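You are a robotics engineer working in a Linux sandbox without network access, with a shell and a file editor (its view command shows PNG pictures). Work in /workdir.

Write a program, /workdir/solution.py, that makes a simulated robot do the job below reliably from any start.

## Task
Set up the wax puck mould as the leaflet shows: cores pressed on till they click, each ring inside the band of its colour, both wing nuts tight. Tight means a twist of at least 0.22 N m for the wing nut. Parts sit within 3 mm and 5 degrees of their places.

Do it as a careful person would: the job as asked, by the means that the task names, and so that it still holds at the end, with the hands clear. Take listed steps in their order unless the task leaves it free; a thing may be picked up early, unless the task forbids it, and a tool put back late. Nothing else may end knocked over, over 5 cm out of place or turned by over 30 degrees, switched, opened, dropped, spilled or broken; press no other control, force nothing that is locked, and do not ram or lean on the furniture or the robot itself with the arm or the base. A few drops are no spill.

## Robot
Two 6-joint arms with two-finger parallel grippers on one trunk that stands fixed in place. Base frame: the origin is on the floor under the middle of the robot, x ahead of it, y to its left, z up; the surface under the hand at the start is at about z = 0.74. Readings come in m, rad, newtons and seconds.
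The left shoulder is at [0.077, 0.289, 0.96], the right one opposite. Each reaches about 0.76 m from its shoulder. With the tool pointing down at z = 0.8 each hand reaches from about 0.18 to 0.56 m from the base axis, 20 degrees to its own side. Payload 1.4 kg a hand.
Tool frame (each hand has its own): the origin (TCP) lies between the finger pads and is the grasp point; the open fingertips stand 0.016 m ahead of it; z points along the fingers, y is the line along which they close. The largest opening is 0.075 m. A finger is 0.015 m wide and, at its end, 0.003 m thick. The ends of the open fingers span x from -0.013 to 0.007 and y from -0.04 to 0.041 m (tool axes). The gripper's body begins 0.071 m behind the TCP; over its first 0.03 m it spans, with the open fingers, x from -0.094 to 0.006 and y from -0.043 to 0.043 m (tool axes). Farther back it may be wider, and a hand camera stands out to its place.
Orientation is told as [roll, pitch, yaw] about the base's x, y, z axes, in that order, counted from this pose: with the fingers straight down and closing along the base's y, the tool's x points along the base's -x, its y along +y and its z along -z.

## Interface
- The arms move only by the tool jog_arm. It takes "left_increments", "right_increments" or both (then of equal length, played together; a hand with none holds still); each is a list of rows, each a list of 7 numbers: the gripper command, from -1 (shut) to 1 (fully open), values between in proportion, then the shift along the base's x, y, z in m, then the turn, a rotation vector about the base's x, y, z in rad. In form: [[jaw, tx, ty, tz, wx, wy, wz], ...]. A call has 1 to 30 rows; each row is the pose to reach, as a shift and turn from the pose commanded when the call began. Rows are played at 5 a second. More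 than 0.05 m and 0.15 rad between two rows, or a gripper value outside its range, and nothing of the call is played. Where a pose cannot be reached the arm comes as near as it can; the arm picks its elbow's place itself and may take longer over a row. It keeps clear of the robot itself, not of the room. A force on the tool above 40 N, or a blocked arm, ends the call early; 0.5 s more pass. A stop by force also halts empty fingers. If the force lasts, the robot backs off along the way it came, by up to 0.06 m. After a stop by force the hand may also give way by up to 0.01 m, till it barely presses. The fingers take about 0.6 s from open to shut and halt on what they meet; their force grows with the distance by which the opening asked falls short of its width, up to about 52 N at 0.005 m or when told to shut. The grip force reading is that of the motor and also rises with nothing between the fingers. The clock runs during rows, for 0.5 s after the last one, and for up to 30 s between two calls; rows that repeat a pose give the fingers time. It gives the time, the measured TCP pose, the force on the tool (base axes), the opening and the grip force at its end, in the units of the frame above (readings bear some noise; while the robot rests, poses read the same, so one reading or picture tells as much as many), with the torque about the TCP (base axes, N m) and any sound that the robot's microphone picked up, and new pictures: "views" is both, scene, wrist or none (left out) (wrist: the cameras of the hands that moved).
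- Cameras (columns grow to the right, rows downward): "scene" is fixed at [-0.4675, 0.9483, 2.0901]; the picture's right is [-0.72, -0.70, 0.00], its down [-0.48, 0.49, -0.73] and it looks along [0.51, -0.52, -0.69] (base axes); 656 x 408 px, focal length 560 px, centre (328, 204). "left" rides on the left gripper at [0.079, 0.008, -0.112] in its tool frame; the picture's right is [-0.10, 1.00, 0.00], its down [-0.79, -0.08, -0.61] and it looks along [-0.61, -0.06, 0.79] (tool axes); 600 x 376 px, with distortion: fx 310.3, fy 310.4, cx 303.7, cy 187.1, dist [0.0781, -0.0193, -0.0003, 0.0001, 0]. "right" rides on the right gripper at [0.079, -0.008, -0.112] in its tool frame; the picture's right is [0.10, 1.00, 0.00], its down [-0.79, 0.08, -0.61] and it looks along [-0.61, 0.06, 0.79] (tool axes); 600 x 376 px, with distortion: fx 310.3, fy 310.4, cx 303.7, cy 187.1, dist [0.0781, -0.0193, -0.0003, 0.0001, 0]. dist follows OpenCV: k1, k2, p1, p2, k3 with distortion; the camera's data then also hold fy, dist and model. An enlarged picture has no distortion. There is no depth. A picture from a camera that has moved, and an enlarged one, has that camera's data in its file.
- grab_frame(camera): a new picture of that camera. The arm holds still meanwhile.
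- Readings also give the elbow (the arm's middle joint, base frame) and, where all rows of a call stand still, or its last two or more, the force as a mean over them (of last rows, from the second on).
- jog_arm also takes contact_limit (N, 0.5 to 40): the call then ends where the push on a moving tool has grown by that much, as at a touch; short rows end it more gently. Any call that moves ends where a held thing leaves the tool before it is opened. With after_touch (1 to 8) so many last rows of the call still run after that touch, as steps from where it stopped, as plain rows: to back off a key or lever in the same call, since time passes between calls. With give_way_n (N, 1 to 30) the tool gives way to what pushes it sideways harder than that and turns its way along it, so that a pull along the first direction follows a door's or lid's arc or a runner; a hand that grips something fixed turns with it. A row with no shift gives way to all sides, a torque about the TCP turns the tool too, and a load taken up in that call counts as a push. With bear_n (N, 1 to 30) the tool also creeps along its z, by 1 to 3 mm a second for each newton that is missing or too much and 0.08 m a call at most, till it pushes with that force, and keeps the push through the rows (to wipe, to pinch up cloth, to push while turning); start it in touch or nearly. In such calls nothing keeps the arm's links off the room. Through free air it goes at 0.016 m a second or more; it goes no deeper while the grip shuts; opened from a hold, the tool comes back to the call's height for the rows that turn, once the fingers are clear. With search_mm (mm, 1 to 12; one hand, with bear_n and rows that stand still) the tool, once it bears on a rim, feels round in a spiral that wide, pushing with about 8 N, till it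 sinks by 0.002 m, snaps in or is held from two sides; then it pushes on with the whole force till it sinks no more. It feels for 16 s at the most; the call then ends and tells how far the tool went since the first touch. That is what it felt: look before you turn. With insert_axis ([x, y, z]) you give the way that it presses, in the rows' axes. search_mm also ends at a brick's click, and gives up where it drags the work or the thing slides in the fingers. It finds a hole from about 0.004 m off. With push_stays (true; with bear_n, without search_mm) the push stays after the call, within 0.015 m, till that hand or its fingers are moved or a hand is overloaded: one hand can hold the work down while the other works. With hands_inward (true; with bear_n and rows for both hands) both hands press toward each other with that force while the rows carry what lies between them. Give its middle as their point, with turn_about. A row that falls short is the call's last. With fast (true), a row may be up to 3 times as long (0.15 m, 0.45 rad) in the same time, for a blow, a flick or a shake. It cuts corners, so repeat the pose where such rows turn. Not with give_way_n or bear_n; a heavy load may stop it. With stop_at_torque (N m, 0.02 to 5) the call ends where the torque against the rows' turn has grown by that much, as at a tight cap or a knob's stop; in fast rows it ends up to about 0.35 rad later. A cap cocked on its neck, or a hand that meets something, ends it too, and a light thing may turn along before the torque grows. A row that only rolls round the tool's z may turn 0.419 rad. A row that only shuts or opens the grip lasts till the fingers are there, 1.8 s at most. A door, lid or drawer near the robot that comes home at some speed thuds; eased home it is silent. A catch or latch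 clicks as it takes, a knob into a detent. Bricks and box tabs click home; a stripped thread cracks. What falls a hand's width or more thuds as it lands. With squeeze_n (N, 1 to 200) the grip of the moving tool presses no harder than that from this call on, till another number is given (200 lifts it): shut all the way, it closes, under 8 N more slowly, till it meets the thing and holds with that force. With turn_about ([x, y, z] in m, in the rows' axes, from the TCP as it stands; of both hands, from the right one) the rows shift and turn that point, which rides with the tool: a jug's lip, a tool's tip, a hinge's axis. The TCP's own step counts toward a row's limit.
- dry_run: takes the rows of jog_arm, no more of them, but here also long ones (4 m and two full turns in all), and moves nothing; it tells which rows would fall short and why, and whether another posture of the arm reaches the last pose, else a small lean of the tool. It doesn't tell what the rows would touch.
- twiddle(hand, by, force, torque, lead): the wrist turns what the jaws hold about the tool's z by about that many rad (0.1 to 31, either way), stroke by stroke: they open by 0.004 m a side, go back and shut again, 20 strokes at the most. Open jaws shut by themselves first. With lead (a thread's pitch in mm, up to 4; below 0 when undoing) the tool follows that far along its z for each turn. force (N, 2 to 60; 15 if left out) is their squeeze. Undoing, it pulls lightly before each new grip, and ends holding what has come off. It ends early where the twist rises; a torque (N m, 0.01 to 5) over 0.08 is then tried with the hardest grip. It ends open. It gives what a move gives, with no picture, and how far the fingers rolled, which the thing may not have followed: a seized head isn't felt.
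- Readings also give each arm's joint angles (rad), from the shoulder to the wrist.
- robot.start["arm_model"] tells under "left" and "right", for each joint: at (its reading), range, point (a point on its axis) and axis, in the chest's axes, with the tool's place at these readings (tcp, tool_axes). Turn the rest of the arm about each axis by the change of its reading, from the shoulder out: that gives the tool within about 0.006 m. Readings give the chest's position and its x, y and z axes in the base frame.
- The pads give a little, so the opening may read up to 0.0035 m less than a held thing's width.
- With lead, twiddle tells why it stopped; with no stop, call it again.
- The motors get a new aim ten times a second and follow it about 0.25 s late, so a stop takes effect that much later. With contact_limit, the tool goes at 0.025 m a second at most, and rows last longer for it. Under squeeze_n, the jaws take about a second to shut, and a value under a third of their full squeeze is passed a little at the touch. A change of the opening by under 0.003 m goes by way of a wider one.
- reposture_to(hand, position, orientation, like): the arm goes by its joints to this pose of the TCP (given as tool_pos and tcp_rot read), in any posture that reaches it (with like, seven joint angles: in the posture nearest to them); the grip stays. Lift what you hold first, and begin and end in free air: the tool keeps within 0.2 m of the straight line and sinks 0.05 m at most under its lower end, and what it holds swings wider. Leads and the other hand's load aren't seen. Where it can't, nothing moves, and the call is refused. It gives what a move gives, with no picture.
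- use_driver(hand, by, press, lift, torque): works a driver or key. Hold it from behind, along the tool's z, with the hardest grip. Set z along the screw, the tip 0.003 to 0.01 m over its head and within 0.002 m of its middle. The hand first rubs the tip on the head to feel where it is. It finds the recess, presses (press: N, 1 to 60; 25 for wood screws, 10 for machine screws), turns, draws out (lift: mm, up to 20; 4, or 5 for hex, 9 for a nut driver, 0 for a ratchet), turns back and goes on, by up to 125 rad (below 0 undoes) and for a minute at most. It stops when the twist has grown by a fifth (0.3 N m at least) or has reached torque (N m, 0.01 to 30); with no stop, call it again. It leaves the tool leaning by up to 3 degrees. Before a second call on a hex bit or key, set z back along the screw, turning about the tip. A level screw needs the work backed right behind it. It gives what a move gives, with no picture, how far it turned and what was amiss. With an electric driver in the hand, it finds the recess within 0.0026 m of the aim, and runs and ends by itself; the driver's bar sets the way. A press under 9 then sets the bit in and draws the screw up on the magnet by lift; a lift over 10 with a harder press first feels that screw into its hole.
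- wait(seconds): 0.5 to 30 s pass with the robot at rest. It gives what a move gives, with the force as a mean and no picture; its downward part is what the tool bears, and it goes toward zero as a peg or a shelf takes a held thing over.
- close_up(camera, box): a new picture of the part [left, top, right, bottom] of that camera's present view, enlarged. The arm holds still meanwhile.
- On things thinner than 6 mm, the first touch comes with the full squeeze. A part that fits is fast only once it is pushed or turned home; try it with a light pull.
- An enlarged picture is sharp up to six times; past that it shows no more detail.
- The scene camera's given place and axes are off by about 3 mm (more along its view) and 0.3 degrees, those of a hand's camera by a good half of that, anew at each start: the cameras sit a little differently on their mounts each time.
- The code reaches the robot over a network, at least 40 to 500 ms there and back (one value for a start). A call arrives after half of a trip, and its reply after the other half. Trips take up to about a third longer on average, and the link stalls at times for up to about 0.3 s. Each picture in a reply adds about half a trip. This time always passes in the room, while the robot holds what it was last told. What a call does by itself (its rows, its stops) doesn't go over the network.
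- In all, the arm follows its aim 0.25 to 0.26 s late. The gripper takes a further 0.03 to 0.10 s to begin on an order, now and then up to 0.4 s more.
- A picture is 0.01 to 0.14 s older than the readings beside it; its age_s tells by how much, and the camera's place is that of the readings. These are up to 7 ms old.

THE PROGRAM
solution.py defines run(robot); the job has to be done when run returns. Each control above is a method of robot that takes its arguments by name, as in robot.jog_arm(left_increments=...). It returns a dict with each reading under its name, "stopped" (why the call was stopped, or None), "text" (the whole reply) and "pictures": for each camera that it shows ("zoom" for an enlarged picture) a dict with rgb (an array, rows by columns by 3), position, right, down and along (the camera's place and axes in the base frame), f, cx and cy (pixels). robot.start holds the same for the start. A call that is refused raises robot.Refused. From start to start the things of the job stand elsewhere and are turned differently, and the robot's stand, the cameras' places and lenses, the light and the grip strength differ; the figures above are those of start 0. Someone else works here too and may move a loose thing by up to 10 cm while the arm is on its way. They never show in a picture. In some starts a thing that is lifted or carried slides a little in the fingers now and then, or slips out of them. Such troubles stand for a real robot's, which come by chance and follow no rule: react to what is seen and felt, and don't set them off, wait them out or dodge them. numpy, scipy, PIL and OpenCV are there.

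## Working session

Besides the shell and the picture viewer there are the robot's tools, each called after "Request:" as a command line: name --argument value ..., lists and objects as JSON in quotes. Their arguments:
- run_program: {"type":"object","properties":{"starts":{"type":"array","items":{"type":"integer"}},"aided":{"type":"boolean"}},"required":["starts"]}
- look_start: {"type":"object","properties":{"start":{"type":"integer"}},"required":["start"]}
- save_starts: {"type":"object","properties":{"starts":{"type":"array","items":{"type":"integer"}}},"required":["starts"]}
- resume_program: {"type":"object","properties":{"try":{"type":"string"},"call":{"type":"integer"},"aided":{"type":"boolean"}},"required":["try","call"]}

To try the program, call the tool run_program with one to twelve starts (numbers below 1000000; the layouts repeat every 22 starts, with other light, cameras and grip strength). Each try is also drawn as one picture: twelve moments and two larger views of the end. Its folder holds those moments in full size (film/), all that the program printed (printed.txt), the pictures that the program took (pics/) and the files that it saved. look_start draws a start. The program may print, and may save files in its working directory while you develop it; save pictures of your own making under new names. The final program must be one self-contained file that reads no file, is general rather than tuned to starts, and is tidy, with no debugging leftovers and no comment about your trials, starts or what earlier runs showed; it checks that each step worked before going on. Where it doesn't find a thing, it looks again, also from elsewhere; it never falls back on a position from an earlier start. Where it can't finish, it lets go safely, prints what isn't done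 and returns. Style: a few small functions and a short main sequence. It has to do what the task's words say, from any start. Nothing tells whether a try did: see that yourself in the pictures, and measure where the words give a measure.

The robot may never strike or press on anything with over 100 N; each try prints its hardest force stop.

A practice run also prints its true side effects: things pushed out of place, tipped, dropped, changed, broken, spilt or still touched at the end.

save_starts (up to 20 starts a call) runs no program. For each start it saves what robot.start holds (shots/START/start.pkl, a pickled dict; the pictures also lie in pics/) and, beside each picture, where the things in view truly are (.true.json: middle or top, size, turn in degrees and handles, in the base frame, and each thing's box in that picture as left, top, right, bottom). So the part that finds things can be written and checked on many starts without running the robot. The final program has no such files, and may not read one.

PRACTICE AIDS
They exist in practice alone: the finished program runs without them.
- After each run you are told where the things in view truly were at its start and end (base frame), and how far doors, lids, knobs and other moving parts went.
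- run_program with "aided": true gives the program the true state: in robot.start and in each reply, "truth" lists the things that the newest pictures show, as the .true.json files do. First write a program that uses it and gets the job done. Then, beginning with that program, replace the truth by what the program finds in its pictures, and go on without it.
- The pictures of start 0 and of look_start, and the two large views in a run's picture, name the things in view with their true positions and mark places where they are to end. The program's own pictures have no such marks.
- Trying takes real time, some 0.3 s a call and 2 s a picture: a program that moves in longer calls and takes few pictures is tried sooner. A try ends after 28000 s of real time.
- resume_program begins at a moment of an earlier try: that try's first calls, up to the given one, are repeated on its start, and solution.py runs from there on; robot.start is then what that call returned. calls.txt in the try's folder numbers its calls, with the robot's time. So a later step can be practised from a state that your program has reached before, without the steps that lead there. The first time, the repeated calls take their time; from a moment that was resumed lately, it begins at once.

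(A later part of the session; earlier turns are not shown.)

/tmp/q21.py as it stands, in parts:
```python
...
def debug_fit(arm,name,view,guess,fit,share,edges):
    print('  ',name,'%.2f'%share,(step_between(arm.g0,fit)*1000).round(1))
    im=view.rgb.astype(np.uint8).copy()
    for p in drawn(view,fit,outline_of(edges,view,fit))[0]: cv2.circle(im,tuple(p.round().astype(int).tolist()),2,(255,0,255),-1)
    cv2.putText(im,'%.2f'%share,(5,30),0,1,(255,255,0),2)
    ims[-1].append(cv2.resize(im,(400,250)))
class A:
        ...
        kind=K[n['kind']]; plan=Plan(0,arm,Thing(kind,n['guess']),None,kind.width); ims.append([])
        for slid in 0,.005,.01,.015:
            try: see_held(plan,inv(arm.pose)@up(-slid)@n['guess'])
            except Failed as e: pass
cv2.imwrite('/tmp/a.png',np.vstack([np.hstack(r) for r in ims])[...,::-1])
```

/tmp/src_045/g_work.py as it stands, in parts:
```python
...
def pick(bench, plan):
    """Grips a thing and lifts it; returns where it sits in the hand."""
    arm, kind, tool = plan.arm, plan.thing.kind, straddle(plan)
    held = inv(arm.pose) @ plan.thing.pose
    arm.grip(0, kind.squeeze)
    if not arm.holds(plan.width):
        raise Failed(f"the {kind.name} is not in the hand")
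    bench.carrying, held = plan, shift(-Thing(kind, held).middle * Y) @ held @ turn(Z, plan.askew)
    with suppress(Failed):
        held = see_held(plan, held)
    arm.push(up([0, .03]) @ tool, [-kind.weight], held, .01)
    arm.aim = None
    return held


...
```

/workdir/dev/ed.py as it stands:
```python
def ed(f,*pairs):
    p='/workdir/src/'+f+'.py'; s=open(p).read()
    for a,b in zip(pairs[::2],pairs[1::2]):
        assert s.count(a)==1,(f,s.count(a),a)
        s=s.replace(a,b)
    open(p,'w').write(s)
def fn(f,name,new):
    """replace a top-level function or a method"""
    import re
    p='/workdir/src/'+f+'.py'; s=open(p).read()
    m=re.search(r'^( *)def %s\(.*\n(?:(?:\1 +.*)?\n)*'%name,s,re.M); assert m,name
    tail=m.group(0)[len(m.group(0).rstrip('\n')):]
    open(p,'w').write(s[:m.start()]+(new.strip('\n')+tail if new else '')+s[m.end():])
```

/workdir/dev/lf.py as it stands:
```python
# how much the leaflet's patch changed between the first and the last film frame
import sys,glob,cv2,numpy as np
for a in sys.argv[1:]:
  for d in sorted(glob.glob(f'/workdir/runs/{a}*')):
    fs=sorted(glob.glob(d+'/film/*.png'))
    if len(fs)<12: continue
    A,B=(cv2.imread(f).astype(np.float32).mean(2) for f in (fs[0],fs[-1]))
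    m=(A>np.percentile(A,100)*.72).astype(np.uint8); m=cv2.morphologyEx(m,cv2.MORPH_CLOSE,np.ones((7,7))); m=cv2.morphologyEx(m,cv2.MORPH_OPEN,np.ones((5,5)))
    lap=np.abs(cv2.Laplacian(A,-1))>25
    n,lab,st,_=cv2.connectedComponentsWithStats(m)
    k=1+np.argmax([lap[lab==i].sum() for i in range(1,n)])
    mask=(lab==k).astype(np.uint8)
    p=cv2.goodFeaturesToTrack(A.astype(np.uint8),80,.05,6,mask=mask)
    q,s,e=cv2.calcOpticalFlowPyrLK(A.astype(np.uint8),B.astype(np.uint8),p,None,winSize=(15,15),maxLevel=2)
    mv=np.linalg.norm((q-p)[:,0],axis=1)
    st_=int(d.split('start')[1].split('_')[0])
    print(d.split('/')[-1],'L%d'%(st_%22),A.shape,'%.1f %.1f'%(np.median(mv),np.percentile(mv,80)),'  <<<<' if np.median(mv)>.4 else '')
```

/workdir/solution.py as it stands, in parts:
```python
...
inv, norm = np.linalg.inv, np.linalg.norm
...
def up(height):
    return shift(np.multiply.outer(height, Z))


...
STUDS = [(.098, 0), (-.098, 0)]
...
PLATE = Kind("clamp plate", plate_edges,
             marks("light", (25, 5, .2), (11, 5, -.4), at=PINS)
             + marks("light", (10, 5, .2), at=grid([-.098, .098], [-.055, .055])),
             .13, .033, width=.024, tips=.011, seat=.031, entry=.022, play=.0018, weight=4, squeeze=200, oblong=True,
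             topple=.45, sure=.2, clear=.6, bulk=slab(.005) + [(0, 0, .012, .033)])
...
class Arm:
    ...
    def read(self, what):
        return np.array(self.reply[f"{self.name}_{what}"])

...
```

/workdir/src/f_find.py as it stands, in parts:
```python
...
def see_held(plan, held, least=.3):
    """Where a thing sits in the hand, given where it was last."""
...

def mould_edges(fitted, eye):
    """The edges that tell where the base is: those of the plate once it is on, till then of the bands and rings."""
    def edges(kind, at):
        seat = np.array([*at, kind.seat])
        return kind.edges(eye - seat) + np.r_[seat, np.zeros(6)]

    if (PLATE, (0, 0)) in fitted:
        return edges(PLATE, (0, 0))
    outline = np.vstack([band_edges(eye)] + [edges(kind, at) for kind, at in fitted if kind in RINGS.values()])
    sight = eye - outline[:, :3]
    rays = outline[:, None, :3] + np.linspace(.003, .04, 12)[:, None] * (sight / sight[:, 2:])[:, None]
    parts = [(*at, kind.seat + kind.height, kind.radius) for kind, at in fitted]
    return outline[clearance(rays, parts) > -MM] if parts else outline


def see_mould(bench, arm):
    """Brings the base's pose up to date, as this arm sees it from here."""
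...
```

View /tmp/a.png

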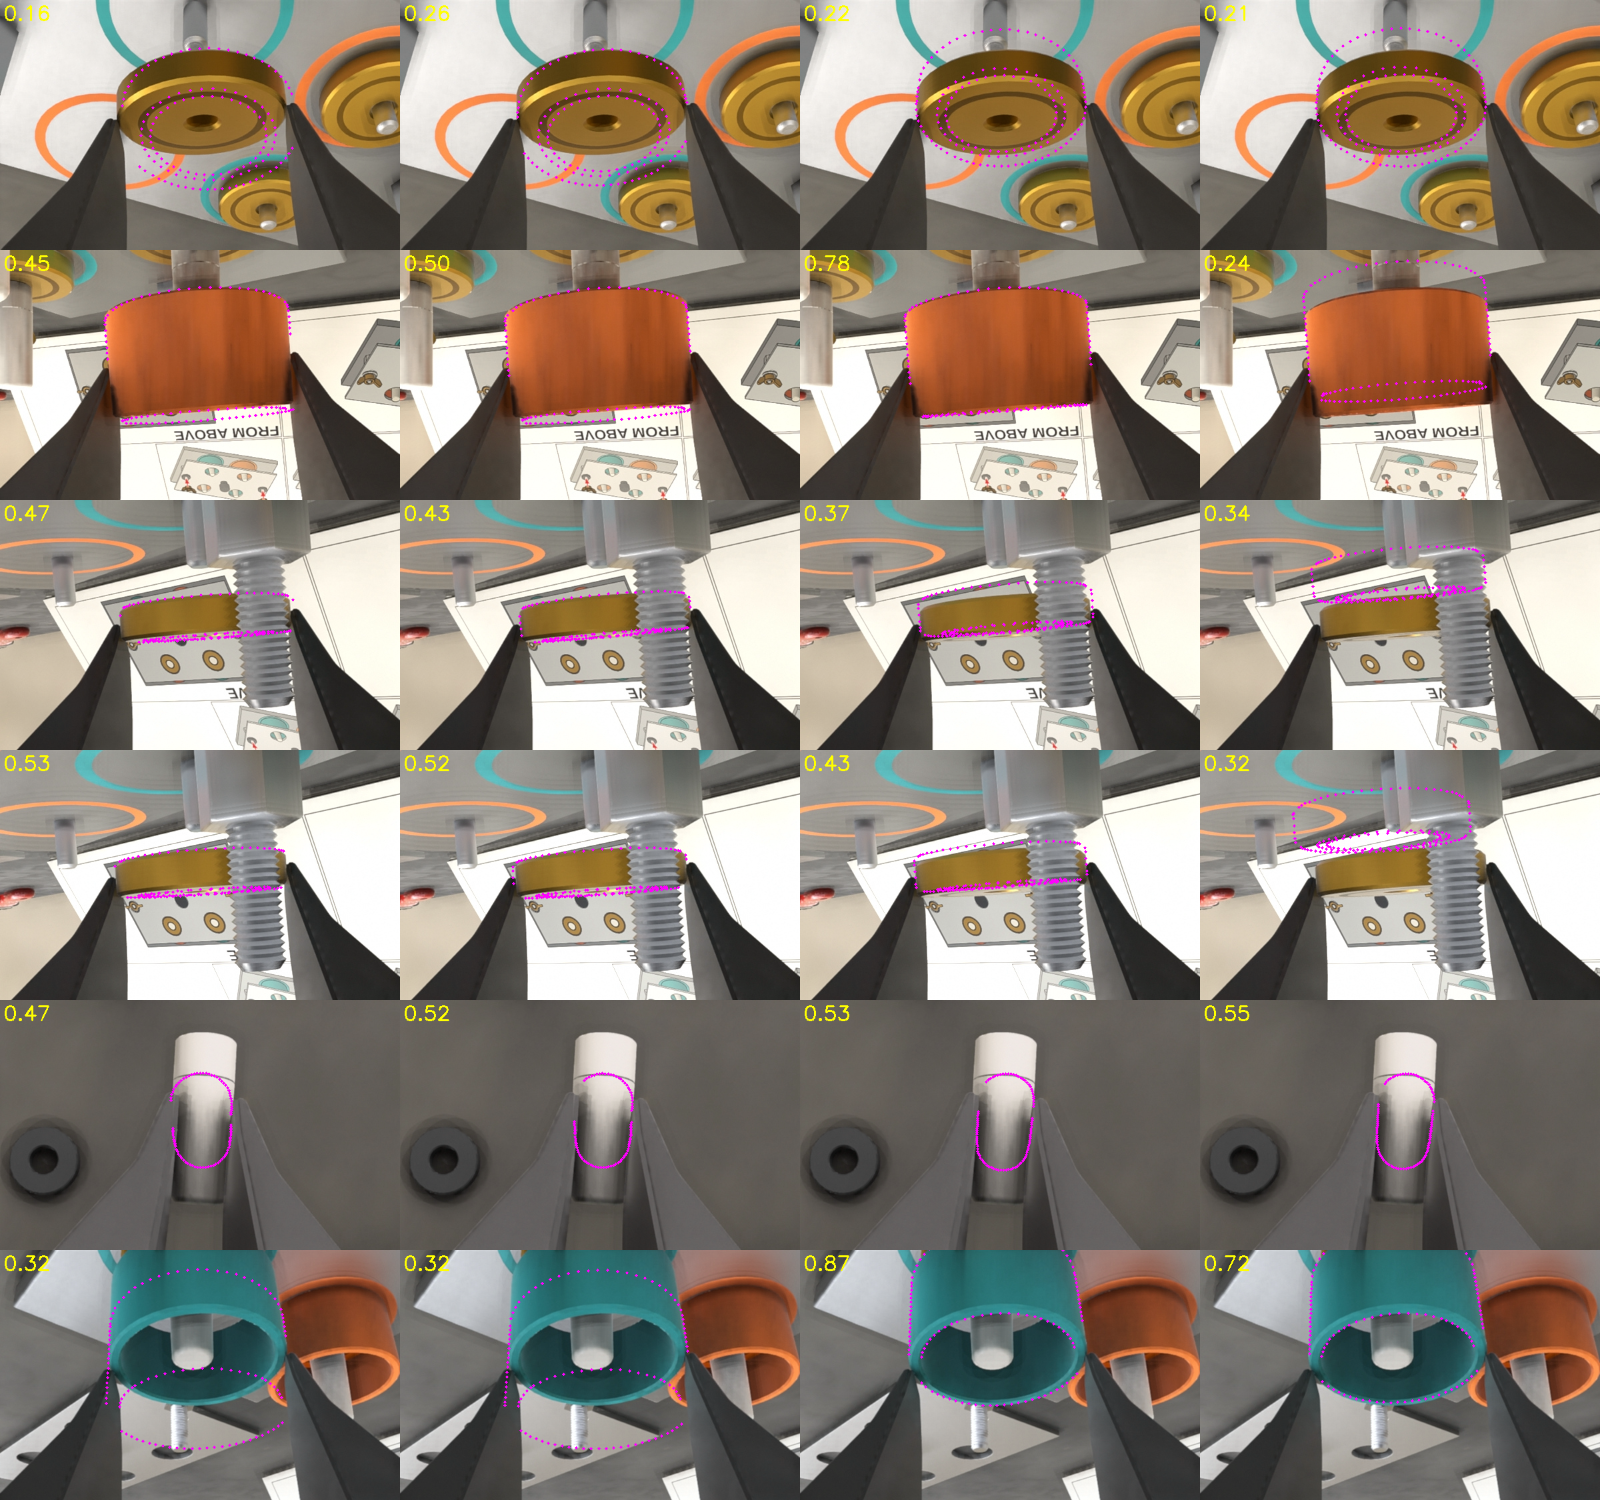

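```bash
cd /workdir/dev; sed -e 's/for slid in 0,.005,.01,.015:/for swung,slid in product((-.2,.2,-.4,.4),(0,.005,.01,.015)):/' -e 's/see_held(plan,inv(arm.pose)@up(-slid)@n\[.guess.\])/see_held(plan,up(.012)@turn(Y,swung)@up(-.012)@inv(arm.pose)@up(-slid)@n["guess"])/' -e 's/np.vstack(\[np.hstack(r) for r in ims\])/np.vstack([np.hstack(r[k:k+4]) for r in ims for k in range(0,16,4)])/' -e 's/(400,250)/(320,200)/' /tmp/q21.py > /tmp/q22.py; python3 /tmp/q22.py 048_start377:110 044_start346:170; grep -n -A8 -B6 "#170 " ../runs/044_start346/debug.txt
```

```text
048_start377 110
   disc 0.22 [   2.2   -1.3    1.1 -188.3 -136.8    5.2]
   disc 0.27 [   2.7   -2.3    0.2 -203.8 -142.5    3.3]
   disc 0.18 [   2.3   -2.1  -12.8 -147.9 -118.4    4.2]
   disc 0.17 [   3.2   -3.1  -14.  -173.1 -119.4    3.7]
   disc 0.49 [ -1.    2.   -3.6 185.1 172.1  -2.6]
   disc 0.48 [ -0.8   1.7  -4.  182.1 171.5  -5. ]
   disc 0.48 [ -0.6   1.3  -4.4 179.3 172.1 -13.2]
   disc 0.17 [ -1.4   1.9 -10.5 160.4 164.7  -0.9]
   disc 0.21 [   0.7   -5.2    2.3 -302.  -222.2    5.9]
   disc 0.20 [   5.7   -5.4   -2.2 -276.9 -235.3    9.8]
   disc 0.20 [   4.7   -5.9   -6.4 -313.6 -255.5   14.6]
   disc 0.16 [   4.6   -5.   -13.8 -292.5 -185.    12.1]
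   disc 0.98 [ -0.8   1.4  -5.6 229.5 204.8  -7.7]
   disc 0.43 [ -0.5   0.6  -8.4 289.2 248.5  -6. ]
   disc 0.41 [ -0.5   0.7  -8.3 291.5 246.6  -5.5]
   disc 0.28 [ -1.2   1.8  -8.1 337.2 247.8 -14.3]
044_start346 170
   core 0.44 [ -2.2   5.2  -2.7 179.6  66.4  11.4]
   core 0.51 [ -1.9   3.7  -7.7 182.1  67.6  10.8]
   core 0.56 [ -1.7   3.3 -14.4 239.1  67.1  12.8]
   core 0.60 [ -1.7   3.4 -14.7 244.7  68.2  13.6]
   core 0.52 [   2.3   -7.3    1.7 -199.3  -59.4  -18.8]
   core 0.55 [   2.7   -9.5   -3.  -216.7  -63.3  -12.6]
   core 0.62 [   3.3  -12.8  -14.  -210.5  -65.9  -29.7]
   core 0.55 [   3.4  -13.2  -15.8 -206.   -64.2  -12.1]
   core 0.45 [ -1.7   4.5   5.2 371.9 115.4  24.6]
   core 0.51 [ -3.2   8.8  -5.4 335.1 100.5  23.4]
   core 0.59 [ -3.1   8.2 -12.5 388.1 107.5  25. ]
   core 0.53 [ -3.4   9.3 -13.  438.  117.   24.8]
   core 0.61 [   1.7  -11.     3.6 -354.1 -110.5  -28.3]
   core 0.45 [   2.7  -12.3   -1.2 -347.9 -124.8   -4.1]
   core 0.41 [   2.8  -13.4   -4.6 -345.4  -99.8  -25.1]
   core 0.53 [   2.   -16.4  -13.3 -386.7 -126.8  -27.9]
90-  #154 see core 0.75 [   21.2     0.4    27.5   616.6 -1562.1   113.4]
91-MOVE core right None cost 6.4 lean 0.77 [ 0.725 -0.114  0.769] #154
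92-  #156 see core 0.69 [   1.     3.4   -5.4 2675.9 1416.3  199.4]
93-  #163 see core 0.44 [-1.8  0.4 -0.8  1.7 -3.1 47.7]
94-  grasp miss [-0.454  0.914  0.98   4.856]
95-  #166 see core 0.47 [ -2.5  -1.4   1.9  23.7 -31.6   5.5]
96:  #170 see core 0.46 [-0.1 -1.5 -4.1 -0.9 13.1 -2.2]
97-  #175 see core 1.00 [    5.6   -17.9     7.9 -1552.9  -429.     63.8]
98-MOVE core right None cost 7.4 lean 1.57 [ 0.336 -0.198  0.748] #175
99-  #178 see core 1.00 [ 3.1 -0.6  0.4 25.4  8.   0.3]
100-  #185 see core 1.00 [-0.5 -0.5 -0.4  3.1  1.   2.3]
101-  grasp miss [ 0.488 -1.242  0.478  6.972]
102-  #187 see core 1.00 [ 1.2  0.   1.8 -3.1  1.7 23.4]
103-  #190 see core 0.95 [ 0.7 -0.2  0.1  0.6 -0.9 -2.6]
104-  #195 see core 1.00 [-0.1 -0.1  2.8 -0.2 12.   3.5]
```

```bash
cd /workdir/dev; cp -r ../src /tmp/src_048; python3 - <<'E'
from ed import ed
ed('f_find.py','''def mould_edges(fitted, eye):''','''def find_held(plan, held):
    """Where a thing sits in the hand after a trip, on which it may have slid down."""
    hand = plan.arm.pose
    for slid in 0, .005, .01, .015:
        with suppress(Failed):
            return see_held(plan, inv(hand) @ up(-slid) @ hand @ held, least=.8 * plan.thing.kind.clear)
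    return see_held(plan, held)


def mould_edges(fitted, eye):''')
ed('g_work.py','''    held = see_held(plan, held)
    if kind is not PLATE:
        see_mould(bench, arm)
    if plan.at in STUDS:''','''    held = find_held(plan, held)
    if kind is not PLATE:
        see_mould(bench, arm)
    if plan.at in STUDS:''')
E
diff -r /tmp/src_048 ../src; cat final.sh; sh final.sh; wc ../solution.py; grep -n "debug" ../solution.py; python3 -c "import ast;ast.parse(open('/workdir/solution.py').read())"; awk 'length>120' ../solution.py; cp ../solution.py /tmp/final_049.py
```

```text
cd /workdir; cat src/[a-y]_*.py | grep -v '^ *debug\(_fit\)\?(' > solution.py
python3 - <<'P'
import ast,collections,builtins
src=open('/workdir/solution.py').read(); t=ast.parse(src)
loads=collections.Counter(n.id for n in ast.walk(t) if isinstance(n,ast.Name) and isinstance(n.ctx,ast.Load))
attrs=collections.Counter(n.attr for n in ast.walk(t) if isinstance(n,ast.Attribute) and isinstance(n.ctx,ast.Load))
top=set()
for n in t.body:
    if isinstance(n,(ast.Import,ast.ImportFrom)): top|={a.asname or a.name for a in n.names}
    elif isinstance(n,(ast.FunctionDef,ast.ClassDef)): top.add(n.name)
    elif isinstance(n,ast.Assign): top|={m.id for x in n.targets for m in ast.walk(x) if isinstance(m,ast.Name)}
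print('unused top:',[k for k in top if not loads[k]])
for c in t.body:
    if isinstance(c,ast.ClassDef):
        names={f.name for f in c.body if isinstance(f,ast.FunctionDef)}|{f.target.id for f in c.body if isinstance(f,ast.AnnAssign)}|{n.attr for n in ast.walk(c) if isinstance(n,ast.Attribute) and isinstance(n.ctx,ast.Store)}
        print(c.name,[k for k in names if not attrs[k] and k!='__init__'])
for f in ast.walk(t):
    if isinstance(f,ast.FunctionDef):
        st={n.id for n in ast.walk(f) if isinstance(n,ast.Name) and isinstance(n.ctx,ast.Store)}|{a.arg for g in ast.walk(f) if isinstance(g,(ast.FunctionDef,ast.Lambda)) for a in g.args.args+[x for x in (g.args.vararg,g.args.kwarg) if x]}|{g.name for g in ast.walk(f) if isinstance(g,ast.FunctionDef)}
        ld={n.id for n in ast.walk(f) if isinstance(n,ast.Name) and isinstance(n.ctx,ast.Load)}
        un=st-ld-{'_','self',f.name}
        if un: print('unused in',f.name,un)
        if f in t.body or any(f in c.body for c in t.body if isinstance(c,ast.ClassDef)):
            ud=ld-st-top-set(dir(builtins))-{'trouble'}
            if ud: print('UNDEFINED in',f.name,ud)
print(len(src.splitlines()),'lines; longest',max(map(len,src.splitlines())),'; debug' ,src.count('debug'), 'LOG',src.count('LOG'))
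P
unused top: ['run']
Failed []
View []
Kind []
Thing []
Arm []
Bench []
Plan []
unused in band_edges {'eye'}
unused in finger_edges {'eye'}
UNDEFINED in marks {'at'}
unused in likely_places {'score'}
UNDEFINED in go {'pace'}
1460 lines; longest 120 ; debug 0 LOG 0
 1460  9284 71259 ../solution.py
Traceback (most recent call last):
  File "<stdin>", line 2, in <module>
  File "/workdir/dev/ed.py", line 2, in ed
    p='/workdir/src/'+f+'.py'; s=open(p).read()
                                 ~~~~^^^
FileNotFoundError: [Errno 2] No such file or directory: '/workdir/src/f_find.py.py'
```

```bash
cd /workdir/dev; python3 - <<'E'
from ed import ed
ed('f_find','''def mould_edges(fitted, eye):''','''def find_held(plan, held):
    """Where a thing sits in the hand after a trip, on which it may have slid down."""
    hand = plan.arm.pose
    for slid in 0, .005, .01, .015:
        with suppress(Failed):
            return see_held(plan, inv(hand) @ up(-slid) @ hand @ held, least=.8 * plan.thing.kind.clear)
    return see_held(plan, held)


def mould_edges(fitted, eye):''')
ed('g_work','''    held = see_held(plan, held)
    if kind is not PLATE:
        see_mould(bench, arm)
    if plan.at in STUDS:''','''    held = find_held(plan, held)
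    if kind is not PLATE:
        see_mould(bench, arm)
    if plan.at in STUDS:''')
E
diff -r /tmp/src_048 ../src; sh final.sh | tail -7; cp ../solution.py /tmp/final_049.py
```

```text
diff -r /tmp/src_048/f_find.py ../src/f_find.py
144a145,153
> def find_held(plan, held):
>     """Where a thing sits in the hand after a trip, on which it may have slid down."""
>     hand = plan.arm.pose
>     for slid in 0, .005, .01, .015:
>         with suppress(Failed):
>             return see_held(plan, inv(hand) @ up(-slid) @ hand @ held, least=.8 * plan.thing.kind.clear)
>     return see_held(plan, held)
> 
> 
diff -r /tmp/src_048/g_work.py ../src/g_work.py
84c84
<     held = see_held(plan, held)
---
>     held = find_held(plan, held)
Plan []
unused in band_edges {'eye'}
unused in finger_edges {'eye'}
UNDEFINED in marks {'at'}
unused in likely_places {'score'}
UNDEFINED in go {'pace'}
1469 lines; longest 120 ; debug 0 LOG 0
```

Request:
run_program --starts '[396,397,398,399,400,401,402,403,404,405,406]'

```text
start 396: the program ran to its end; ended at 1688 s after 744 calls; force stops 0; side effects: none; picture: runs/049_start396/film.png
truly, at the start (base frame, m): mould base middle [0.476, -0.057, 0.773], turned -91.0 degrees; stamp disc middle [0.458, 0.327, 0.762], turned -92.0 degrees; mould ring middle [0.605, 0.344, 0.755], turned 31.0 degrees; stamp disc middle [0.455, 0.261, 0.762], turned -92.0 degrees; mould ring middle [0.269, 0.225, 0.755], turned -76.0 degrees; stamp disc middle [0.452, 0.195, 0.762], turned -92.0 degrees; mould ring middle [0.54, 0.436, 0.755], turned 166.0 degrees; stamp disc middle [0.45, 0.129, 0.762], turned -92.0 degrees; mould ring middle [0.65, 0.049, 0.755], turned -89.0 degrees; clamp plate middle [0.634, -0.339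, 0.756], turned 97.0 degrees; thick washer middle [0.502, -0.22, 0.742], turned -83.0 degrees; thick washer middle [0.233, -0.36, 0.742], turned -47.0 degrees; mould core middle [0.408, -0.289, 0.76], turned -150.0 degrees; mould core middle [0.446, -0.414, 0.76], turned -94.0 degrees; mould core middle [0.634, -0.104, 0.76], turned 15.0 degrees; mould core middle [0.674, -0.124, 0.76], turned 113.0 degrees
truly, at the end (base frame, m): mould base middle [0.476, -0.057, 0.773], turned -91.0 degrees; stamp disc middle [0.435, -0.097, 0.758], turned 177.0 degrees; mould ring middle [0.437, -0.015, 0.769], turned -6.0 degrees; stamp disc middle [0.437, -0.015, 0.758], turned -122.0 degrees; mould ring middle [0.516, -0.017, 0.769], turned -105.0 degrees; stamp disc middle [0.517, -0.017, 0.758], turned -60.0 degrees; mould ring middle [0.435, -0.096, 0.769], turned 106.0 degrees; stamp disc middle [0.515, -0.099, 0.758], turned -109.0 degrees; mould ring middle [0.515, -0.098, 0.769], turned -90.0 degrees; clamp plate middle [0.475, -0.058, 0.801], turned 89.0 degrees; thick washer middle [0.479, 0.042, 0.792], turned 13.0 degrees; thick washer middle [0.475, -0.155, 0.792], turned 74.0 degrees; mould core middle [0.436, -0.097, 0.783], turned -126.0 degrees; mould core middle [0.437, -0.015, 0.783], turned -38.0 degrees; mould core middle [0.517, -0.017, 0.783], turned 10.0 degrees; mould core middle [0.516, -0.099, 0.783], turned 105.0 degrees
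The mould is set up.

start 397: the program ran to its end; ended at 2012 s after 907 calls; force stops 0; side effects: none; picture: runs/049_start397/film.png
truly, at the start (base frame, m): mould base middle [0.571, 0.115, 0.773], turned -159.0 degrees; stamp disc middle [0.513, 0.487, 0.762], turned -90.0 degrees; mould ring middle [0.563, 0.584, 0.755], turned 139.0 degrees; stamp disc middle [0.513, 0.421, 0.762], turned -90.0 degrees; mould ring middle [0.249, 0.335, 0.755], turned 50.0 degrees; stamp disc middle [0.513, 0.355, 0.762], turned -90.0 degrees; mould ring middle [0.646, 0.305, 0.755], turned -120.0 degrees; stamp disc middle [0.513, 0.289, 0.762], turned -90.0 degrees; mould ring middle [0.276, 0.211, 0.755], turned -5.0 degrees; clamp plate middle [0.576, -0.163, 0.756], turned -91.0 degrees; thick washer middle [0.378, -0.228, 0.742], turned -174.0 degrees; thick washer middle [0.386, 0.108, 0.742], turned 94.0 degrees; mould core middle [0.445, -0.146, 0.76], turned -158.0 degrees; mould core middle [0.426, -0.085, 0.76], turned 92.0 degrees; mould core middle [0.356, -0.057, 0.76], turned 37.0 degrees; mould core middle [0.464, -0.277, 0.76], turned -175.0 degrees
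truly, at the end (base frame, m): mould base middle [0.571, 0.115, 0.773], turned -159.0 degrees; mould ring middle [0.595, 0.167, 0.769], turned 96.0 degrees; stamp disc middle [0.623, 0.092, 0.758], turned -159.0 degrees; mould ring middle [0.518, 0.138, 0.769], turned -57.0 degrees; mould ring middle [0.623, 0.092, 0.769], turned -146.0 degrees; mould ring middle [0.546, 0.063, 0.769], turned 39.0 degrees; clamp plate middle [0.571, 0.114, 0.801], turned 20.0 degrees; thick washer middle [0.664, 0.15, 0.792], turned -148.0 degrees; mould core middle [0.624, 0.092, 0.783], turned -128.0 degrees; mould core middle [0.596, 0.167, 0.783], turned 126.0 degrees; mould core middle [0.519, 0.138, 0.783], turned 66.0 degrees; mould core middle [0.547, 0.063, 0.783], turned -140.0 degrees; wing nut middle [0.48, 0.08, 0.805], turned 56.0 degrees; wing nut middle [0.663, 0.149, 0.805], turned 159.0 degrees; stamp board middle [0.513, 0.388, 0.749], turned -90.0 degrees
Setback: the wing nut is not in the hand
Setback: the base is not where it was
The mould is set up.

start 398: the program ran to its end; ended at 1795 s after 855 calls; force stops 0; side effects: none; picture: runs/049_start398/film.png
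truly, at the start (base frame, m): mould base middle [0.5, 0.112, 0.773], turned -98.0 degrees; stamp disc middle [0.465, 0.499, 0.762], turned -75.0 degrees; mould ring middle [0.641, 0.351, 0.755], turned -112.0 degrees; stamp disc middle [0.482, 0.435, 0.762], turned -75.0 degrees; mould ring middle [0.272, 0.433, 0.755], turned -155.0 degrees; stamp disc middle [0.499, 0.372, 0.762], turned -75.0 degrees; mould ring middle [0.344, 0.165, 0.755], turned -93.0 degrees; stamp disc middle [0.515, 0.308, 0.762], turned -75.0 degrees; mould ring middle [0.698, 0.478, 0.755], turned -8.0 degrees; clamp plate middle [0.56, -0.22, 0.756], turned -100.0 degrees; thick washer middle [0.339, 0.032, 0.742], turned 105.0 degrees; thick washer middle [0.32, -0.08, 0.742], turned 33.0 degrees; mould core middle [0.64, 0.035, 0.76], turned 97.0 degrees; mould core middle [0.658, -0.04, 0.76], turned 134.0 degrees; mould core middle [0.387, -0.146, 0.76], turned 65.0 degrees; wing nut middle [0.448, -0.058, 0.75], turned -87.0 degrees
truly, at the end (base frame, m): mould base middle [0.5, 0.112, 0.773], turned -98.0 degrees; stamp disc middle [0.534, 0.066, 0.758], turned 177.0 degrees; mould ring middle [0.465, 0.159, 0.769], turned -138.0 degrees; stamp disc middle [0.454, 0.077, 0.758], turned 158.0 degrees; mould ring middle [0.454, 0.077, 0.769], turned 110.0 degrees; stamp disc middle [0.466, 0.159, 0.758], turned -119.0 degrees; mould ring middle [0.545, 0.148, 0.769], turned -93.0 degrees; stamp disc middle [0.545, 0.148, 0.758], turned -46.0 degrees; mould ring middle [0.533, 0.066, 0.769], turned -57.0 degrees; clamp plate middle [0.499, 0.112, 0.801], turned 82.0 degrees; thick washer middle [0.514, 0.21, 0.792], turned 29.0 degrees; thick washer middle [0.487, 0.016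, 0.792], turned 167.0 degrees; mould core middle [0.466, 0.159, 0.783], turned 148.0 degrees; mould core middle [0.534, 0.066, 0.783], turned 96.0 degrees; mould core middle [0.455, 0.077, 0.783], turned 150.0 degrees; mould core middle [0.546, 0.147, 0.783], turned 98.0 degrees
Setback: the teal ring is not where it was
Setback: the clamp plate is not where it was
The mould is set up.

start 399: the program ran to its end; ended at 1475 s after 702 calls; force stops 0; side effects: none; picture: runs/049_start399/film.png
truly, at the start (base frame, m): mould base middle [0.455, -0.094, 0.773], turned -178.0 degrees; stamp disc middle [0.366, 0.294, 0.762], turned -87.0 degrees; mould ring middle [0.533, 0.29, 0.755], turned -118.0 degrees; stamp disc middle [0.369, 0.228, 0.762], turned -87.0 degrees; mould ring middle [0.567, 0.153, 0.755], turned -171.0 degrees; stamp disc middle [0.372, 0.162, 0.762], turned -87.0 degrees; mould ring middle [0.462, 0.383, 0.755], turned -71.0 degrees; stamp disc middle [0.375, 0.096, 0.762], turned -87.0 degrees; mould ring middle [0.709, 0.25, 0.755], turned -117.0 degrees; clamp plate middle [0.681, -0.409, 0.756], turned 176.0 degrees; thick washer middle [0.291, -0.227, 0.742], turned -141.0 degrees; thick washer middle [0.347, -0.367, 0.742], turned -141.0 degrees; mould core middle [0.576, -0.289, 0.76], turned 84.0 degrees; mould core middle [0.449, -0.473, 0.76], turned -128.0 degrees; mould core middle [0.491, -0.499, 0.76], turned -172.0 degrees; mould core middle [0.466, -0.293, 0.76], turned 144.0 degrees
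truly, at the end (base frame, m): mould base middle [0.455, -0.094, 0.773], turned -178.0 degrees; stamp disc middle [0.413, -0.055, 0.758], turned -143.0 degrees; mould ring middle [0.415, -0.134, 0.769], turned -170.0 degrees; stamp disc middle [0.495, -0.052, 0.758], turned -56.0 degrees; mould ring middle [0.496, -0.132, 0.769], turned 162.0 degrees; stamp disc middle [0.497, -0.132, 0.758], turned -138.0 degrees; mould ring middle [0.412, -0.054, 0.769], turned -134.0 degrees; stamp disc middle [0.415, -0.135, 0.758], turned -131.0 degrees; mould ring middle [0.494, -0.052, 0.769], turned -150.0 degrees; clamp plate middle [0.454, -0.095, 0.801], turned -179.0 degrees; thick washer middle [0.357, -0.096, 0.792], turned 61.0 degrees; thick washer middle [0.554, -0.091, 0.792], turned -40.0 degrees; mould core middle [0.495, -0.053, 0.783], turned 111.0 degrees; mould core middle [0.413, -0.055, 0.783], turned -71.0 degrees; mould core middle [0.497, -0.133, 0.783], turned -122.0 degrees; mould core middle [0.415, -0.135, 0.783], turned 166.0 degrees
The mould is set up.

start 400: the program ran to its end; ended at 1777 s after 797 calls; force stops 0; side effects: none; picture: runs/049_start400/film.png
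truly, at the start (base frame, m): mould base middle [0.486, -0.201, 0.773], turned -83.0 degrees; stamp disc middle [0.293, 0.189, 0.762], turned -62.0 degrees; mould ring middle [0.645, -0.058, 0.755], turned 35.0 degrees; stamp disc middle [0.324, 0.131, 0.762], turned -62.0 degrees; mould ring middle [0.611, 0.189, 0.755], turned -127.0 degrees; stamp disc middle [0.355, 0.073, 0.762], turned -62.0 degrees; mould ring middle [0.51, 0.047, 0.755], turned -52.0 degrees; stamp disc middle [0.386, 0.015, 0.762], turned -62.0 degrees; mould ring middle [0.328, -0.093, 0.755], turned -45.0 degrees; clamp plate middle [0.596, -0.513, 0.756], turned -8.0 degrees; thick washer middle [0.281, -0.581, 0.742], turned 112.0 degrees; thick washer middle [0.494, -0.37, 0.742], turned 121.0 degrees; mould core middle [0.664, -0.186, 0.76], turned 91.0 degrees; mould core middle [0.278, -0.472, 0.76], turned -14.0 degrees; mould core middle [0.243, -0.446, 0.76], turned -116.0 degrees; mould core middle [0.363, -0.574, 0.76], turned -98.0 degrees
truly, at the end (base frame, m): mould base middle [0.486, -0.201, 0.773], turned -83.0 degrees; stamp disc middle [0.441, -0.166, 0.758], turned -115.0 degrees; mould ring middle [0.441, -0.166, 0.769], turned 55.0 degrees; stamp disc middle [0.521, -0.156, 0.758], turned -154.0 degrees; mould ring middle [0.521, -0.155, 0.769], turned -157.0 degrees; stamp disc middle [0.53, -0.238, 0.758], turned -131.0 degrees; mould ring middle [0.45, -0.247, 0.769], turned -81.0 degrees; stamp disc middle [0.451, -0.247, 0.758], turned -145.0 degrees; mould ring middle [0.53, -0.238, 0.769], turned -71.0 degrees; clamp plate middle [0.485, -0.203, 0.801], turned 97.0 degrees; thick washer middle [0.475, -0.103, 0.792], turned 169.0 degrees; thick washer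 middle [0.498, -0.299, 0.792], turned -17.0 degrees; mould core middle [0.521, -0.156, 0.783], turned 99.0 degrees; mould core middle [0.442, -0.165, 0.783], turned 29.0 degrees; mould core middle [0.451, -0.247, 0.783], turned 8.0 degrees; mould core middle [0.531, -0.237, 0.783], turned -48.0 degrees
The mould is set up.

start 401: the program ran to its end; ended at 1969 s after 882 calls; force stops 0; side effects: none; picture: runs/049_start401/film.png
truly, at the start (base frame, m): mould base middle [0.545, 0.0, 0.773], turned -90.0 degrees; stamp disc middle [0.508, 0.398, 0.762], turned -80.0 degrees; mould ring middle [0.675, 0.292, 0.755], turned 28.0 degrees; stamp disc middle [0.52, 0.333, 0.762], turned -80.0 degrees; mould ring middle [0.694, 0.028, 0.755], turned 116.0 degrees; stamp disc middle [0.532, 0.268, 0.762], turned -80.0 degrees; mould ring middle [0.389, -0.025, 0.755], turned 59.0 degrees; stamp disc middle [0.544, 0.203, 0.762], turned -80.0 degrees; mould ring middle [0.372, 0.207, 0.755], turned 135.0 degrees; clamp plate middle [0.682, -0.293, 0.756], turned -92.0 degrees; thick washer middle [0.307, -0.035, 0.742], turned -172.0 degrees; thick washer middle [0.244, -0.169, 0.742], turned 151.0 degrees; mould core middle [0.517, -0.413, 0.76], turned 31.0 degrees; mould core middle [0.334, -0.248, 0.76], turned -14.0 degrees; mould core middle [0.564, -0.436, 0.76], turned 93.0 degrees; mould core middle [0.495, -0.29, 0.76], turned -48.0 degrees
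truly, at the end (base frame, m): mould base middle [0.545, 0.0, 0.773], turned -90.0 degrees; stamp disc middle [0.584, 0.041, 0.758], turned -96.0 degrees; mould ring middle [0.584, -0.041, 0.769], turned -4.0 degrees; stamp disc middle [0.504, 0.041, 0.758], turned -119.0 degrees; mould ring middle [0.584, 0.042, 0.769], turned 99.0 degrees; stamp disc middle [0.584, -0.041, 0.758], turned -46.0 degrees; mould ring middle [0.504, -0.042, 0.769], turned 56.0 degrees; stamp disc middle [0.505, -0.041, 0.758], turned -47.0 degrees; mould ring middle [0.504, 0.041, 0.769], turned 122.0 degrees; clamp plate middle [0.544, -0.001, 0.801], turned -90.0 degrees; thick washer middle [0.545, -0.097, 0.792], turned 4.0 degrees; thick washer middle [0.546, 0.099, 0.792], turned -131.0 degrees; mould core middle [0.505, -0.041, 0.783], turned -146.0 degrees; mould core middle [0.585, 0.041, 0.783], turned 14.0 degrees; mould core middle [0.585, -0.041, 0.783], turned 137.0 degrees; mould core middle [0.505, 0.041, 0.783], turned -10.0 degrees
Setback: stopped in row 15 (left hand): the held thing left the tool; the commanded pose is now the measured one
Setback: no loose disc is in sight
Setback: stopped in row 11 (right hand): the held thing left the tool; the commanded pose is now the measured one
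The mould is set up.

start 402: the program ran to its end; ended at 1946 s after 851 calls; force stops 0; side effects: none; picture: runs/049_start402/film.png
truly, at the start (base frame, m): mould base middle [0.559, -0.103, 0.773], turned 83.0 degrees; stamp disc middle [0.46, 0.289, 0.762], turned -90.0 degrees; mould ring middle [0.536, 0.447, 0.755], turned -159.0 degrees; stamp disc middle [0.46, 0.223, 0.762], turned -90.0 degrees; mould ring middle [0.271, -0.037, 0.755], turned 101.0 degrees; stamp disc middle [0.46, 0.157, 0.762], turned -90.0 degrees; mould ring middle [0.557, 0.129, 0.755], turned 145.0 degrees; stamp disc middle [0.46, 0.091, 0.762], turned -90.0 degrees; mould ring middle [0.618, 0.316, 0.755], turned -39.0 degrees; clamp plate middle [0.58, -0.442, 0.756], turned -1.0 degrees; thick washer middle [0.359, -0.151, 0.742], turned -8.0 degrees; thick washer middle [0.417, -0.481, 0.742], turned 115.0 degrees; mould core middle [0.438, -0.251, 0.76], turned 178.0 degrees; mould core middle [0.32, -0.315, 0.76], turned 146.0 degrees; mould core middle [0.342, -0.359, 0.76], turned -117.0 degrees; wing nut middle [0.396, -0.088, 0.75], turned 143.0 degrees
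truly, at the end (base frame, m): mould base middle [0.559, -0.103, 0.773], turned 83.0 degrees; stamp disc middle [0.514, -0.139, 0.758], turned -80.0 degrees; mould ring middle [0.593, -0.149, 0.769], turned 123.0 degrees; stamp disc middle [0.524, -0.057, 0.758], turned -111.0 degrees; mould ring middle [0.603, -0.068, 0.769], turned 66.0 degrees; stamp disc middle [0.603, -0.067, 0.758], turned -108.0 degrees; mould ring middle [0.513, -0.139, 0.769], turned 113.0 degrees; stamp disc middle [0.594, -0.149, 0.758], turned -114.0 degrees; mould ring middle [0.524, -0.057, 0.769], turned -81.0 degrees; clamp plate middle [0.558, -0.104, 0.801], turned 83.0 degrees; thick washer middle [0.571, -0.005, 0.792], turned 174.0 degrees; thick washer middle [0.548, -0.2, 0.792], turned -163.0 degrees; mould core middle [0.604, -0.067, 0.783], turned -152.0 degrees; mould core middle [0.594, -0.148, 0.783], turned -166.0 degrees; mould core middle [0.524, -0.057, 0.783], turned -113.0 degrees; mould core middle [0.515, -0.139, 0.783], turned -83.0 degrees
Setback: stopped in row 8 (right hand): the held thing left the tool; the commanded pose is now the measured one
Setback: the wing nut is not where it was
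The mould is set up.

start 403: the program ran to its end; ended at 1399 s after 680 calls; force stops 0; side effects: none; picture: runs/049_start403/film.png
truly, at the start (base frame, m): mould base middle [0.38, -0.09, 0.773], turned -175.0 degrees; stamp disc middle [0.485, 0.306, 0.762], turned -98.0 degrees; mould ring middle [0.625, 0.171, 0.755], turned -155.0 degrees; stamp disc middle [0.476, 0.241, 0.762], turned -98.0 degrees; mould ring middle [0.584, 0.053, 0.755], turned -135.0 degrees; stamp disc middle [0.467, 0.176, 0.762], turned -98.0 degrees; mould ring middle [0.26, 0.15, 0.755], turned -171.0 degrees; stamp disc middle [0.459, 0.11, 0.762], turned -98.0 degrees; mould ring middle [0.364, 0.118, 0.755], turned -37.0 degrees; clamp plate middle [0.562, -0.324, 0.756], turned -161.0 degrees; thick washer middle [0.579, -0.126, 0.742], turned -110.0 degrees; thick washer middle [0.324, -0.266, 0.742], turned -85.0 degrees; mould core middle [0.534, -0.019, 0.76], turned 39.0 degrees; mould core middle [0.553, -0.063, 0.76], turned 0.0 degrees; mould core middle [0.639, -0.14, 0.76], turned 34.0 degrees; mould core middle [0.382, -0.297, 0.76], turned -78.0 degrees
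truly, at the end (base frame, m): mould base middle [0.38, -0.09, 0.773], turned -175.0 degrees; stamp disc middle [0.335, -0.054, 0.758], turned -152.0 degrees; mould ring middle [0.342, -0.133, 0.769], turned 164.0 degrees; stamp disc middle [0.342, -0.134, 0.758], turned 146.0 degrees; mould ring middle [0.334, -0.054, 0.769], turned -159.0 degrees; stamp disc middle [0.417, -0.046, 0.758], turned -127.0 degrees; stamp disc middle [0.424, -0.127, 0.758], turned -119.0 degrees; mould ring middle [0.416, -0.046, 0.769], turned -50.0 degrees; clamp plate middle [0.378, -0.091, 0.801], turned -175.0 degrees; thick washer middle [0.477, -0.081, 0.792], turned 126.0 degrees; thick washer middle [0.283, -0.1, 0.792], turned 82.0 degrees; mould core middle [0.335, -0.054, 0.783], turned 54.0 degrees; mould core middle [0.417, -0.047, 0.783], turned 11.0 degrees; mould core middle [0.424, -0.127, 0.783], turned 46.0 degrees; mould core middle [0.342, -0.134, 0.783], turned -47.0 degrees; wing nut middle [0.477, -0.082, 0.805], turned 166.0 degrees
The mould is set up.

start 404: the program ran to its end; ended at 1848 s after 719 calls; force stops 0; side effects: none; picture: runs/049_start404/film.png
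truly, at the start (base frame, m): mould base middle [0.52, 0.048, 0.773], turned -92.0 degrees; stamp disc middle [0.343, 0.415, 0.762], turned -70.0 degrees; mould ring middle [0.669, 0.259, 0.755], turned 37.0 degrees; stamp disc middle [0.366, 0.353, 0.762], turned -70.0 degrees; mould ring middle [0.542, 0.451, 0.755], turned -59.0 degrees; stamp disc middle [0.389, 0.291, 0.762], turned -70.0 degrees; mould ring middle [0.358, 0.121, 0.755], turned 160.0 degrees; stamp disc middle [0.412, 0.23, 0.762], turned -70.0 degrees; mould ring middle [0.66, 0.013, 0.755], turned -31.0 degrees; clamp plate middle [0.684, -0.318, 0.756], turned -75.0 degrees; thick washer middle [0.393, -0.025, 0.742], turned 24.0 degrees; thick washer middle [0.468, -0.379, 0.742], turned -64.0 degrees; mould core middle [0.453, -0.135, 0.76], turned 18.0 degrees; mould core middle [0.372, -0.121, 0.76], turned 20.0 degrees; mould core middle [0.593, -0.106, 0.76], turned -102.0 degrees; mould core middle [0.609, -0.153, 0.76], turned -112.0 degrees
truly, at the end (base frame, m): mould base middle [0.52, 0.048, 0.773], turned -92.0 degrees; stamp disc middle [0.481, 0.091, 0.758], turned 151.0 degrees; mould ring middle [0.481, 0.091, 0.769], turned 18.0 degrees; stamp disc middle [0.561, 0.088, 0.758], turned -67.0 degrees; mould ring middle [0.561, 0.088, 0.769], turned -116.0 degrees; stamp disc middle [0.478, 0.009, 0.758], turned -102.0 degrees; mould ring middle [0.478, 0.009, 0.769], turned 148.0 degrees; stamp disc middle [0.558, 0.005, 0.758], turned -80.0 degrees; mould ring middle [0.558, 0.005, 0.769], turned -5.0 degrees; clamp plate middle [0.519, 0.048, 0.801], turned -92.0 degrees; thick washer middle [0.524, 0.147, 0.792], turned 142.0 degrees; thick washer middle [0.518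, -0.05, 0.792], turned 122.0 degrees; mould core middle [0.479, 0.009, 0.783], turned 33.0 degrees; mould core middle [0.562, 0.088, 0.783], turned 50.0 degrees; mould core middle [0.482, 0.091, 0.783], turned -78.0 degrees; mould core middle [0.559, 0.006, 0.783], turned -92.0 degrees
The mould is set up.

start 405: the program ran to its end; ended at 1766 s after 754 calls; force stops 0; side effects: none; picture: runs/049_start405/film.png
truly, at the start (base frame, m): mould base middle [0.434, -0.182, 0.773], turned 7.0 degrees; stamp disc middle [0.461, 0.162, 0.762], turned -93.0 degrees; mould ring middle [0.549, 0.21, 0.755], turned 84.0 degrees; stamp disc middle [0.457, 0.097, 0.762], turned -93.0 degrees; mould ring middle [0.361, 0.259, 0.755], turned -135.0 degrees; stamp disc middle [0.453, 0.031, 0.762], turned -93.0 degrees; mould ring middle [0.639, 0.067, 0.755], turned -97.0 degrees; stamp disc middle [0.449, -0.035, 0.762], turned -93.0 degrees; mould ring middle [0.62, -0.085, 0.755], turned 44.0 degrees; clamp plate middle [0.628, -0.554, 0.756], turned 27.0 degrees; thick washer middle [0.63, -0.238, 0.742], turned 46.0 degrees; thick washer middle [0.398, -0.521, 0.742], turned -149.0 degrees; mould core middle [0.697, -0.246, 0.76], turned 47.0 degrees; mould core middle [0.265, -0.331, 0.76], turned -174.0 degrees; mould core middle [0.491, -0.406, 0.76], turned 105.0 degrees; mould core middle [0.611, -0.3, 0.76], turned -173.0 degrees
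truly, at the end (base frame, m): mould base middle [0.434, -0.182, 0.773], turned 7.0 degrees; stamp disc middle [0.388, -0.147, 0.758], turned -81.0 degrees; mould ring middle [0.47, -0.136, 0.769], turned 48.0 degrees; stamp disc middle [0.479, -0.217, 0.758], turned -119.0 degrees; mould ring middle [0.479, -0.217, 0.769], turned 175.0 degrees; stamp disc middle [0.469, -0.137, 0.758], turned -133.0 degrees; mould ring middle [0.388, -0.146, 0.769], turned -130.0 degrees; stamp disc middle [0.398, -0.227, 0.758], turned -114.0 degrees; mould ring middle [0.397, -0.227, 0.769], turned 37.0 degrees; clamp plate middle [0.433, -0.181, 0.801], turned 7.0 degrees; thick washer middle [0.532, -0.169, 0.792], turned 151.0 degrees; mould core middle [0.398, -0.227, 0.783], turned 85.0 degrees; mould core middle [0.389, -0.147, 0.783], turned -95.0 degrees; mould core middle [0.47, -0.137, 0.783], turned 142.0 degrees; mould core middle [0.48, -0.217, 0.783], turned -163.0 degrees; wing nut middle [0.531, -0.17, 0.805], turned 176.0 degrees
The mould is set up.

start 406: the program ran to its end; ended at 1464 s after 690 calls; force stops 0; side effects: none; picture: runs/049_start406/film.png
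truly, at the start (base frame, m): mould base middle [0.434, -0.129, 0.773], turned 172.0 degrees; stamp disc middle [0.409, 0.235, 0.762], turned -111.0 degrees; mould ring middle [0.446, 0.375, 0.755], turned -153.0 degrees; stamp disc middle [0.385, 0.174, 0.762], turned -111.0 degrees; mould ring middle [0.524, 0.272, 0.755], turned 14.0 degrees; stamp disc middle [0.361, 0.112, 0.762], turned -111.0 degrees; mould ring middle [0.669, -0.086, 0.755], turned -30.0 degrees; stamp disc middle [0.337, 0.051, 0.762], turned -111.0 degrees; mould ring middle [0.653, 0.176, 0.755], turned 108.0 degrees; clamp plate middle [0.602, -0.348, 0.756], turned -90.0 degrees; thick washer middle [0.595, -0.076, 0.742], turned -129.0 degrees; thick washer middle [0.341, -0.308, 0.742], turned -68.0 degrees; mould core middle [0.587, -0.131, 0.76], turned -7.0 degrees; mould core middle [0.381, -0.278, 0.76], turned -155.0 degrees; mould core middle [0.565, -0.536, 0.76], turned -124.0 degrees; mould core middle [0.412, -0.401, 0.76], turned 24.0 degrees
truly, at the end (base frame, m): mould base middle [0.434, -0.129, 0.773], turned 172.0 degrees; stamp disc middle [0.399, -0.083, 0.758], turned -166.0 degrees; mould ring middle [0.387, -0.162, 0.769], turned 145.0 degrees; stamp disc middle [0.48, -0.095, 0.758], turned -136.0 degrees; mould ring middle [0.399, -0.083, 0.769], turned -43.0 degrees; stamp disc middle [0.469, -0.175, 0.758], turned -146.0 degrees; mould ring middle [0.468, -0.175, 0.769], turned -60.0 degrees; stamp disc middle [0.388, -0.162, 0.758], turned -163.0 degrees; mould ring middle [0.48, -0.096, 0.769], turned 75.0 degrees; clamp plate middle [0.434, -0.13, 0.801], turned -8.0 degrees; thick washer middle [0.337, -0.115, 0.792], turned 73.0 degrees; mould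 core middle [0.48, -0.095, 0.783], turned 0.0 degrees; mould core middle [0.388, -0.163, 0.783], turned -134.0 degrees; mould core middle [0.469, -0.175, 0.783], turned -80.0 degrees; mould core middle [0.399, -0.084, 0.783], turned 73.0 degrees; wing nut middle [0.531, -0.143, 0.805], turned 17.0 degrees
The mould is set up.
```

```bash
cd /workdir/dev; python3 lf.py 049; ls ../runs/049_start397 ../runs/049_start397/film; cat fp.py; tail -30 ../runs/049_start397/calls.txt | cut -c1-250
```

```text
049_start396 L0 (400, 640) 0.0 0.0 
049_start397 L1 (400, 640) 0.0 0.0 
049_start398 L2 (400, 640) 0.0 0.0 
049_start399 L3 (400, 640) 0.0 0.1 
049_start400 L4 (400, 640) 0.0 0.1 
049_start401 L5 (400, 640) 0.2 0.5 
049_start402 L6 (400, 640) 0.0 0.0 
049_start403 L7 (400, 640) 0.1 0.1 
049_start404 L8 (400, 640) 0.0 0.1 
049_start405 L9 (400, 640) 0.0 0.0 
049_start406 L10 (400, 640) 0.1 0.3 
../runs/049_start397:
calls.txt
film
film.png
pics
printed.txt
solution.py

../runs/049_start397/film:
00_0s.png
01_59s.png
02_105s.png
03_205s.png
04_323s.png
05_455s.png
06_718s.png
07_930s.png
08_1147s.png
09_1413s.png
10_1658s.png
11_2012s.png
# fp.py run cols scale call,call,...   pictures of a final (no log) run by call number
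import sys,glob,cv2,numpy as np,json
d='/workdir/runs/'+sys.argv[1]
calls=[int(l.split()[0]) for l in open(d+'/calls.txt') if l.split()[-1] in('close_up','grab_frame')]
fs=sorted(f for f in glob.glob(d+'/pics/*.png') if '/000_' not in f)
print(len(calls),len(fs))
m=dict(zip(calls,fs)); ims=[]
ks=sys.argv[4]
ks=[k for k in calls if int(ks.split('-')[0])<=k<=int(ks.split('-')[1])] if '-' in ks else list(map(int,ks.split(',')))
s=float(sys.argv[3]); c=int(sys.argv[2])
for k in ks:
    im=cv2.resize(cv2.imread(m[k]),(int(600*s),int(376*s))); j=json.load(open(m[k][:-4]+'.json'))
    print(k,np.round(j['position'],4),np.round(j['along'],2))
    cv2.putText(im,str(k),(3,14),0,.5,(0,255,255)); ims.append(im)
while len(ims)%c: ims.append(ims[0]*0)
cv2.imwrite('/tmp/a.png',np.vstack([np.hstack(ims[i:i+c]) for i in range(0,len(ims),c)]))
878 1965.2 s jog_arm
879 1967.0 s jog_arm
880 1968.2 s jog_arm
881 1969.5 s jog_arm
882 1970.8 s jog_arm
883 1972.1 s jog_arm
884 1973.4 s jog_arm
885 1974.7 s jog_arm
886 1975.9 s jog_arm
887 1977.2 s jog_arm
888 1978.4 s jog_arm
889 1980.1 s jog_arm
890 1983.6 s jog_arm
891 1983.7 s grab_frame
892 1984.0 s close_up
893 1985.4 s close_up
894 1989.7 s jog_arm
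895 1989.8 s close_up
896 1992.6 s jog_arm
897 1994.2 s jog_arm
898 1995.5 s jog_arm
899 1996.8 s jog_arm
900 1998.0 s jog_arm
901 1999.3 s jog_arm
902 2000.5 s jog_arm
903 2001.8 s jog_arm
904 2003.1 s jog_arm
905 2004.3 s jog_arm
906 2006.0 s jog_arm
907 2011.7 s jog_arm
```

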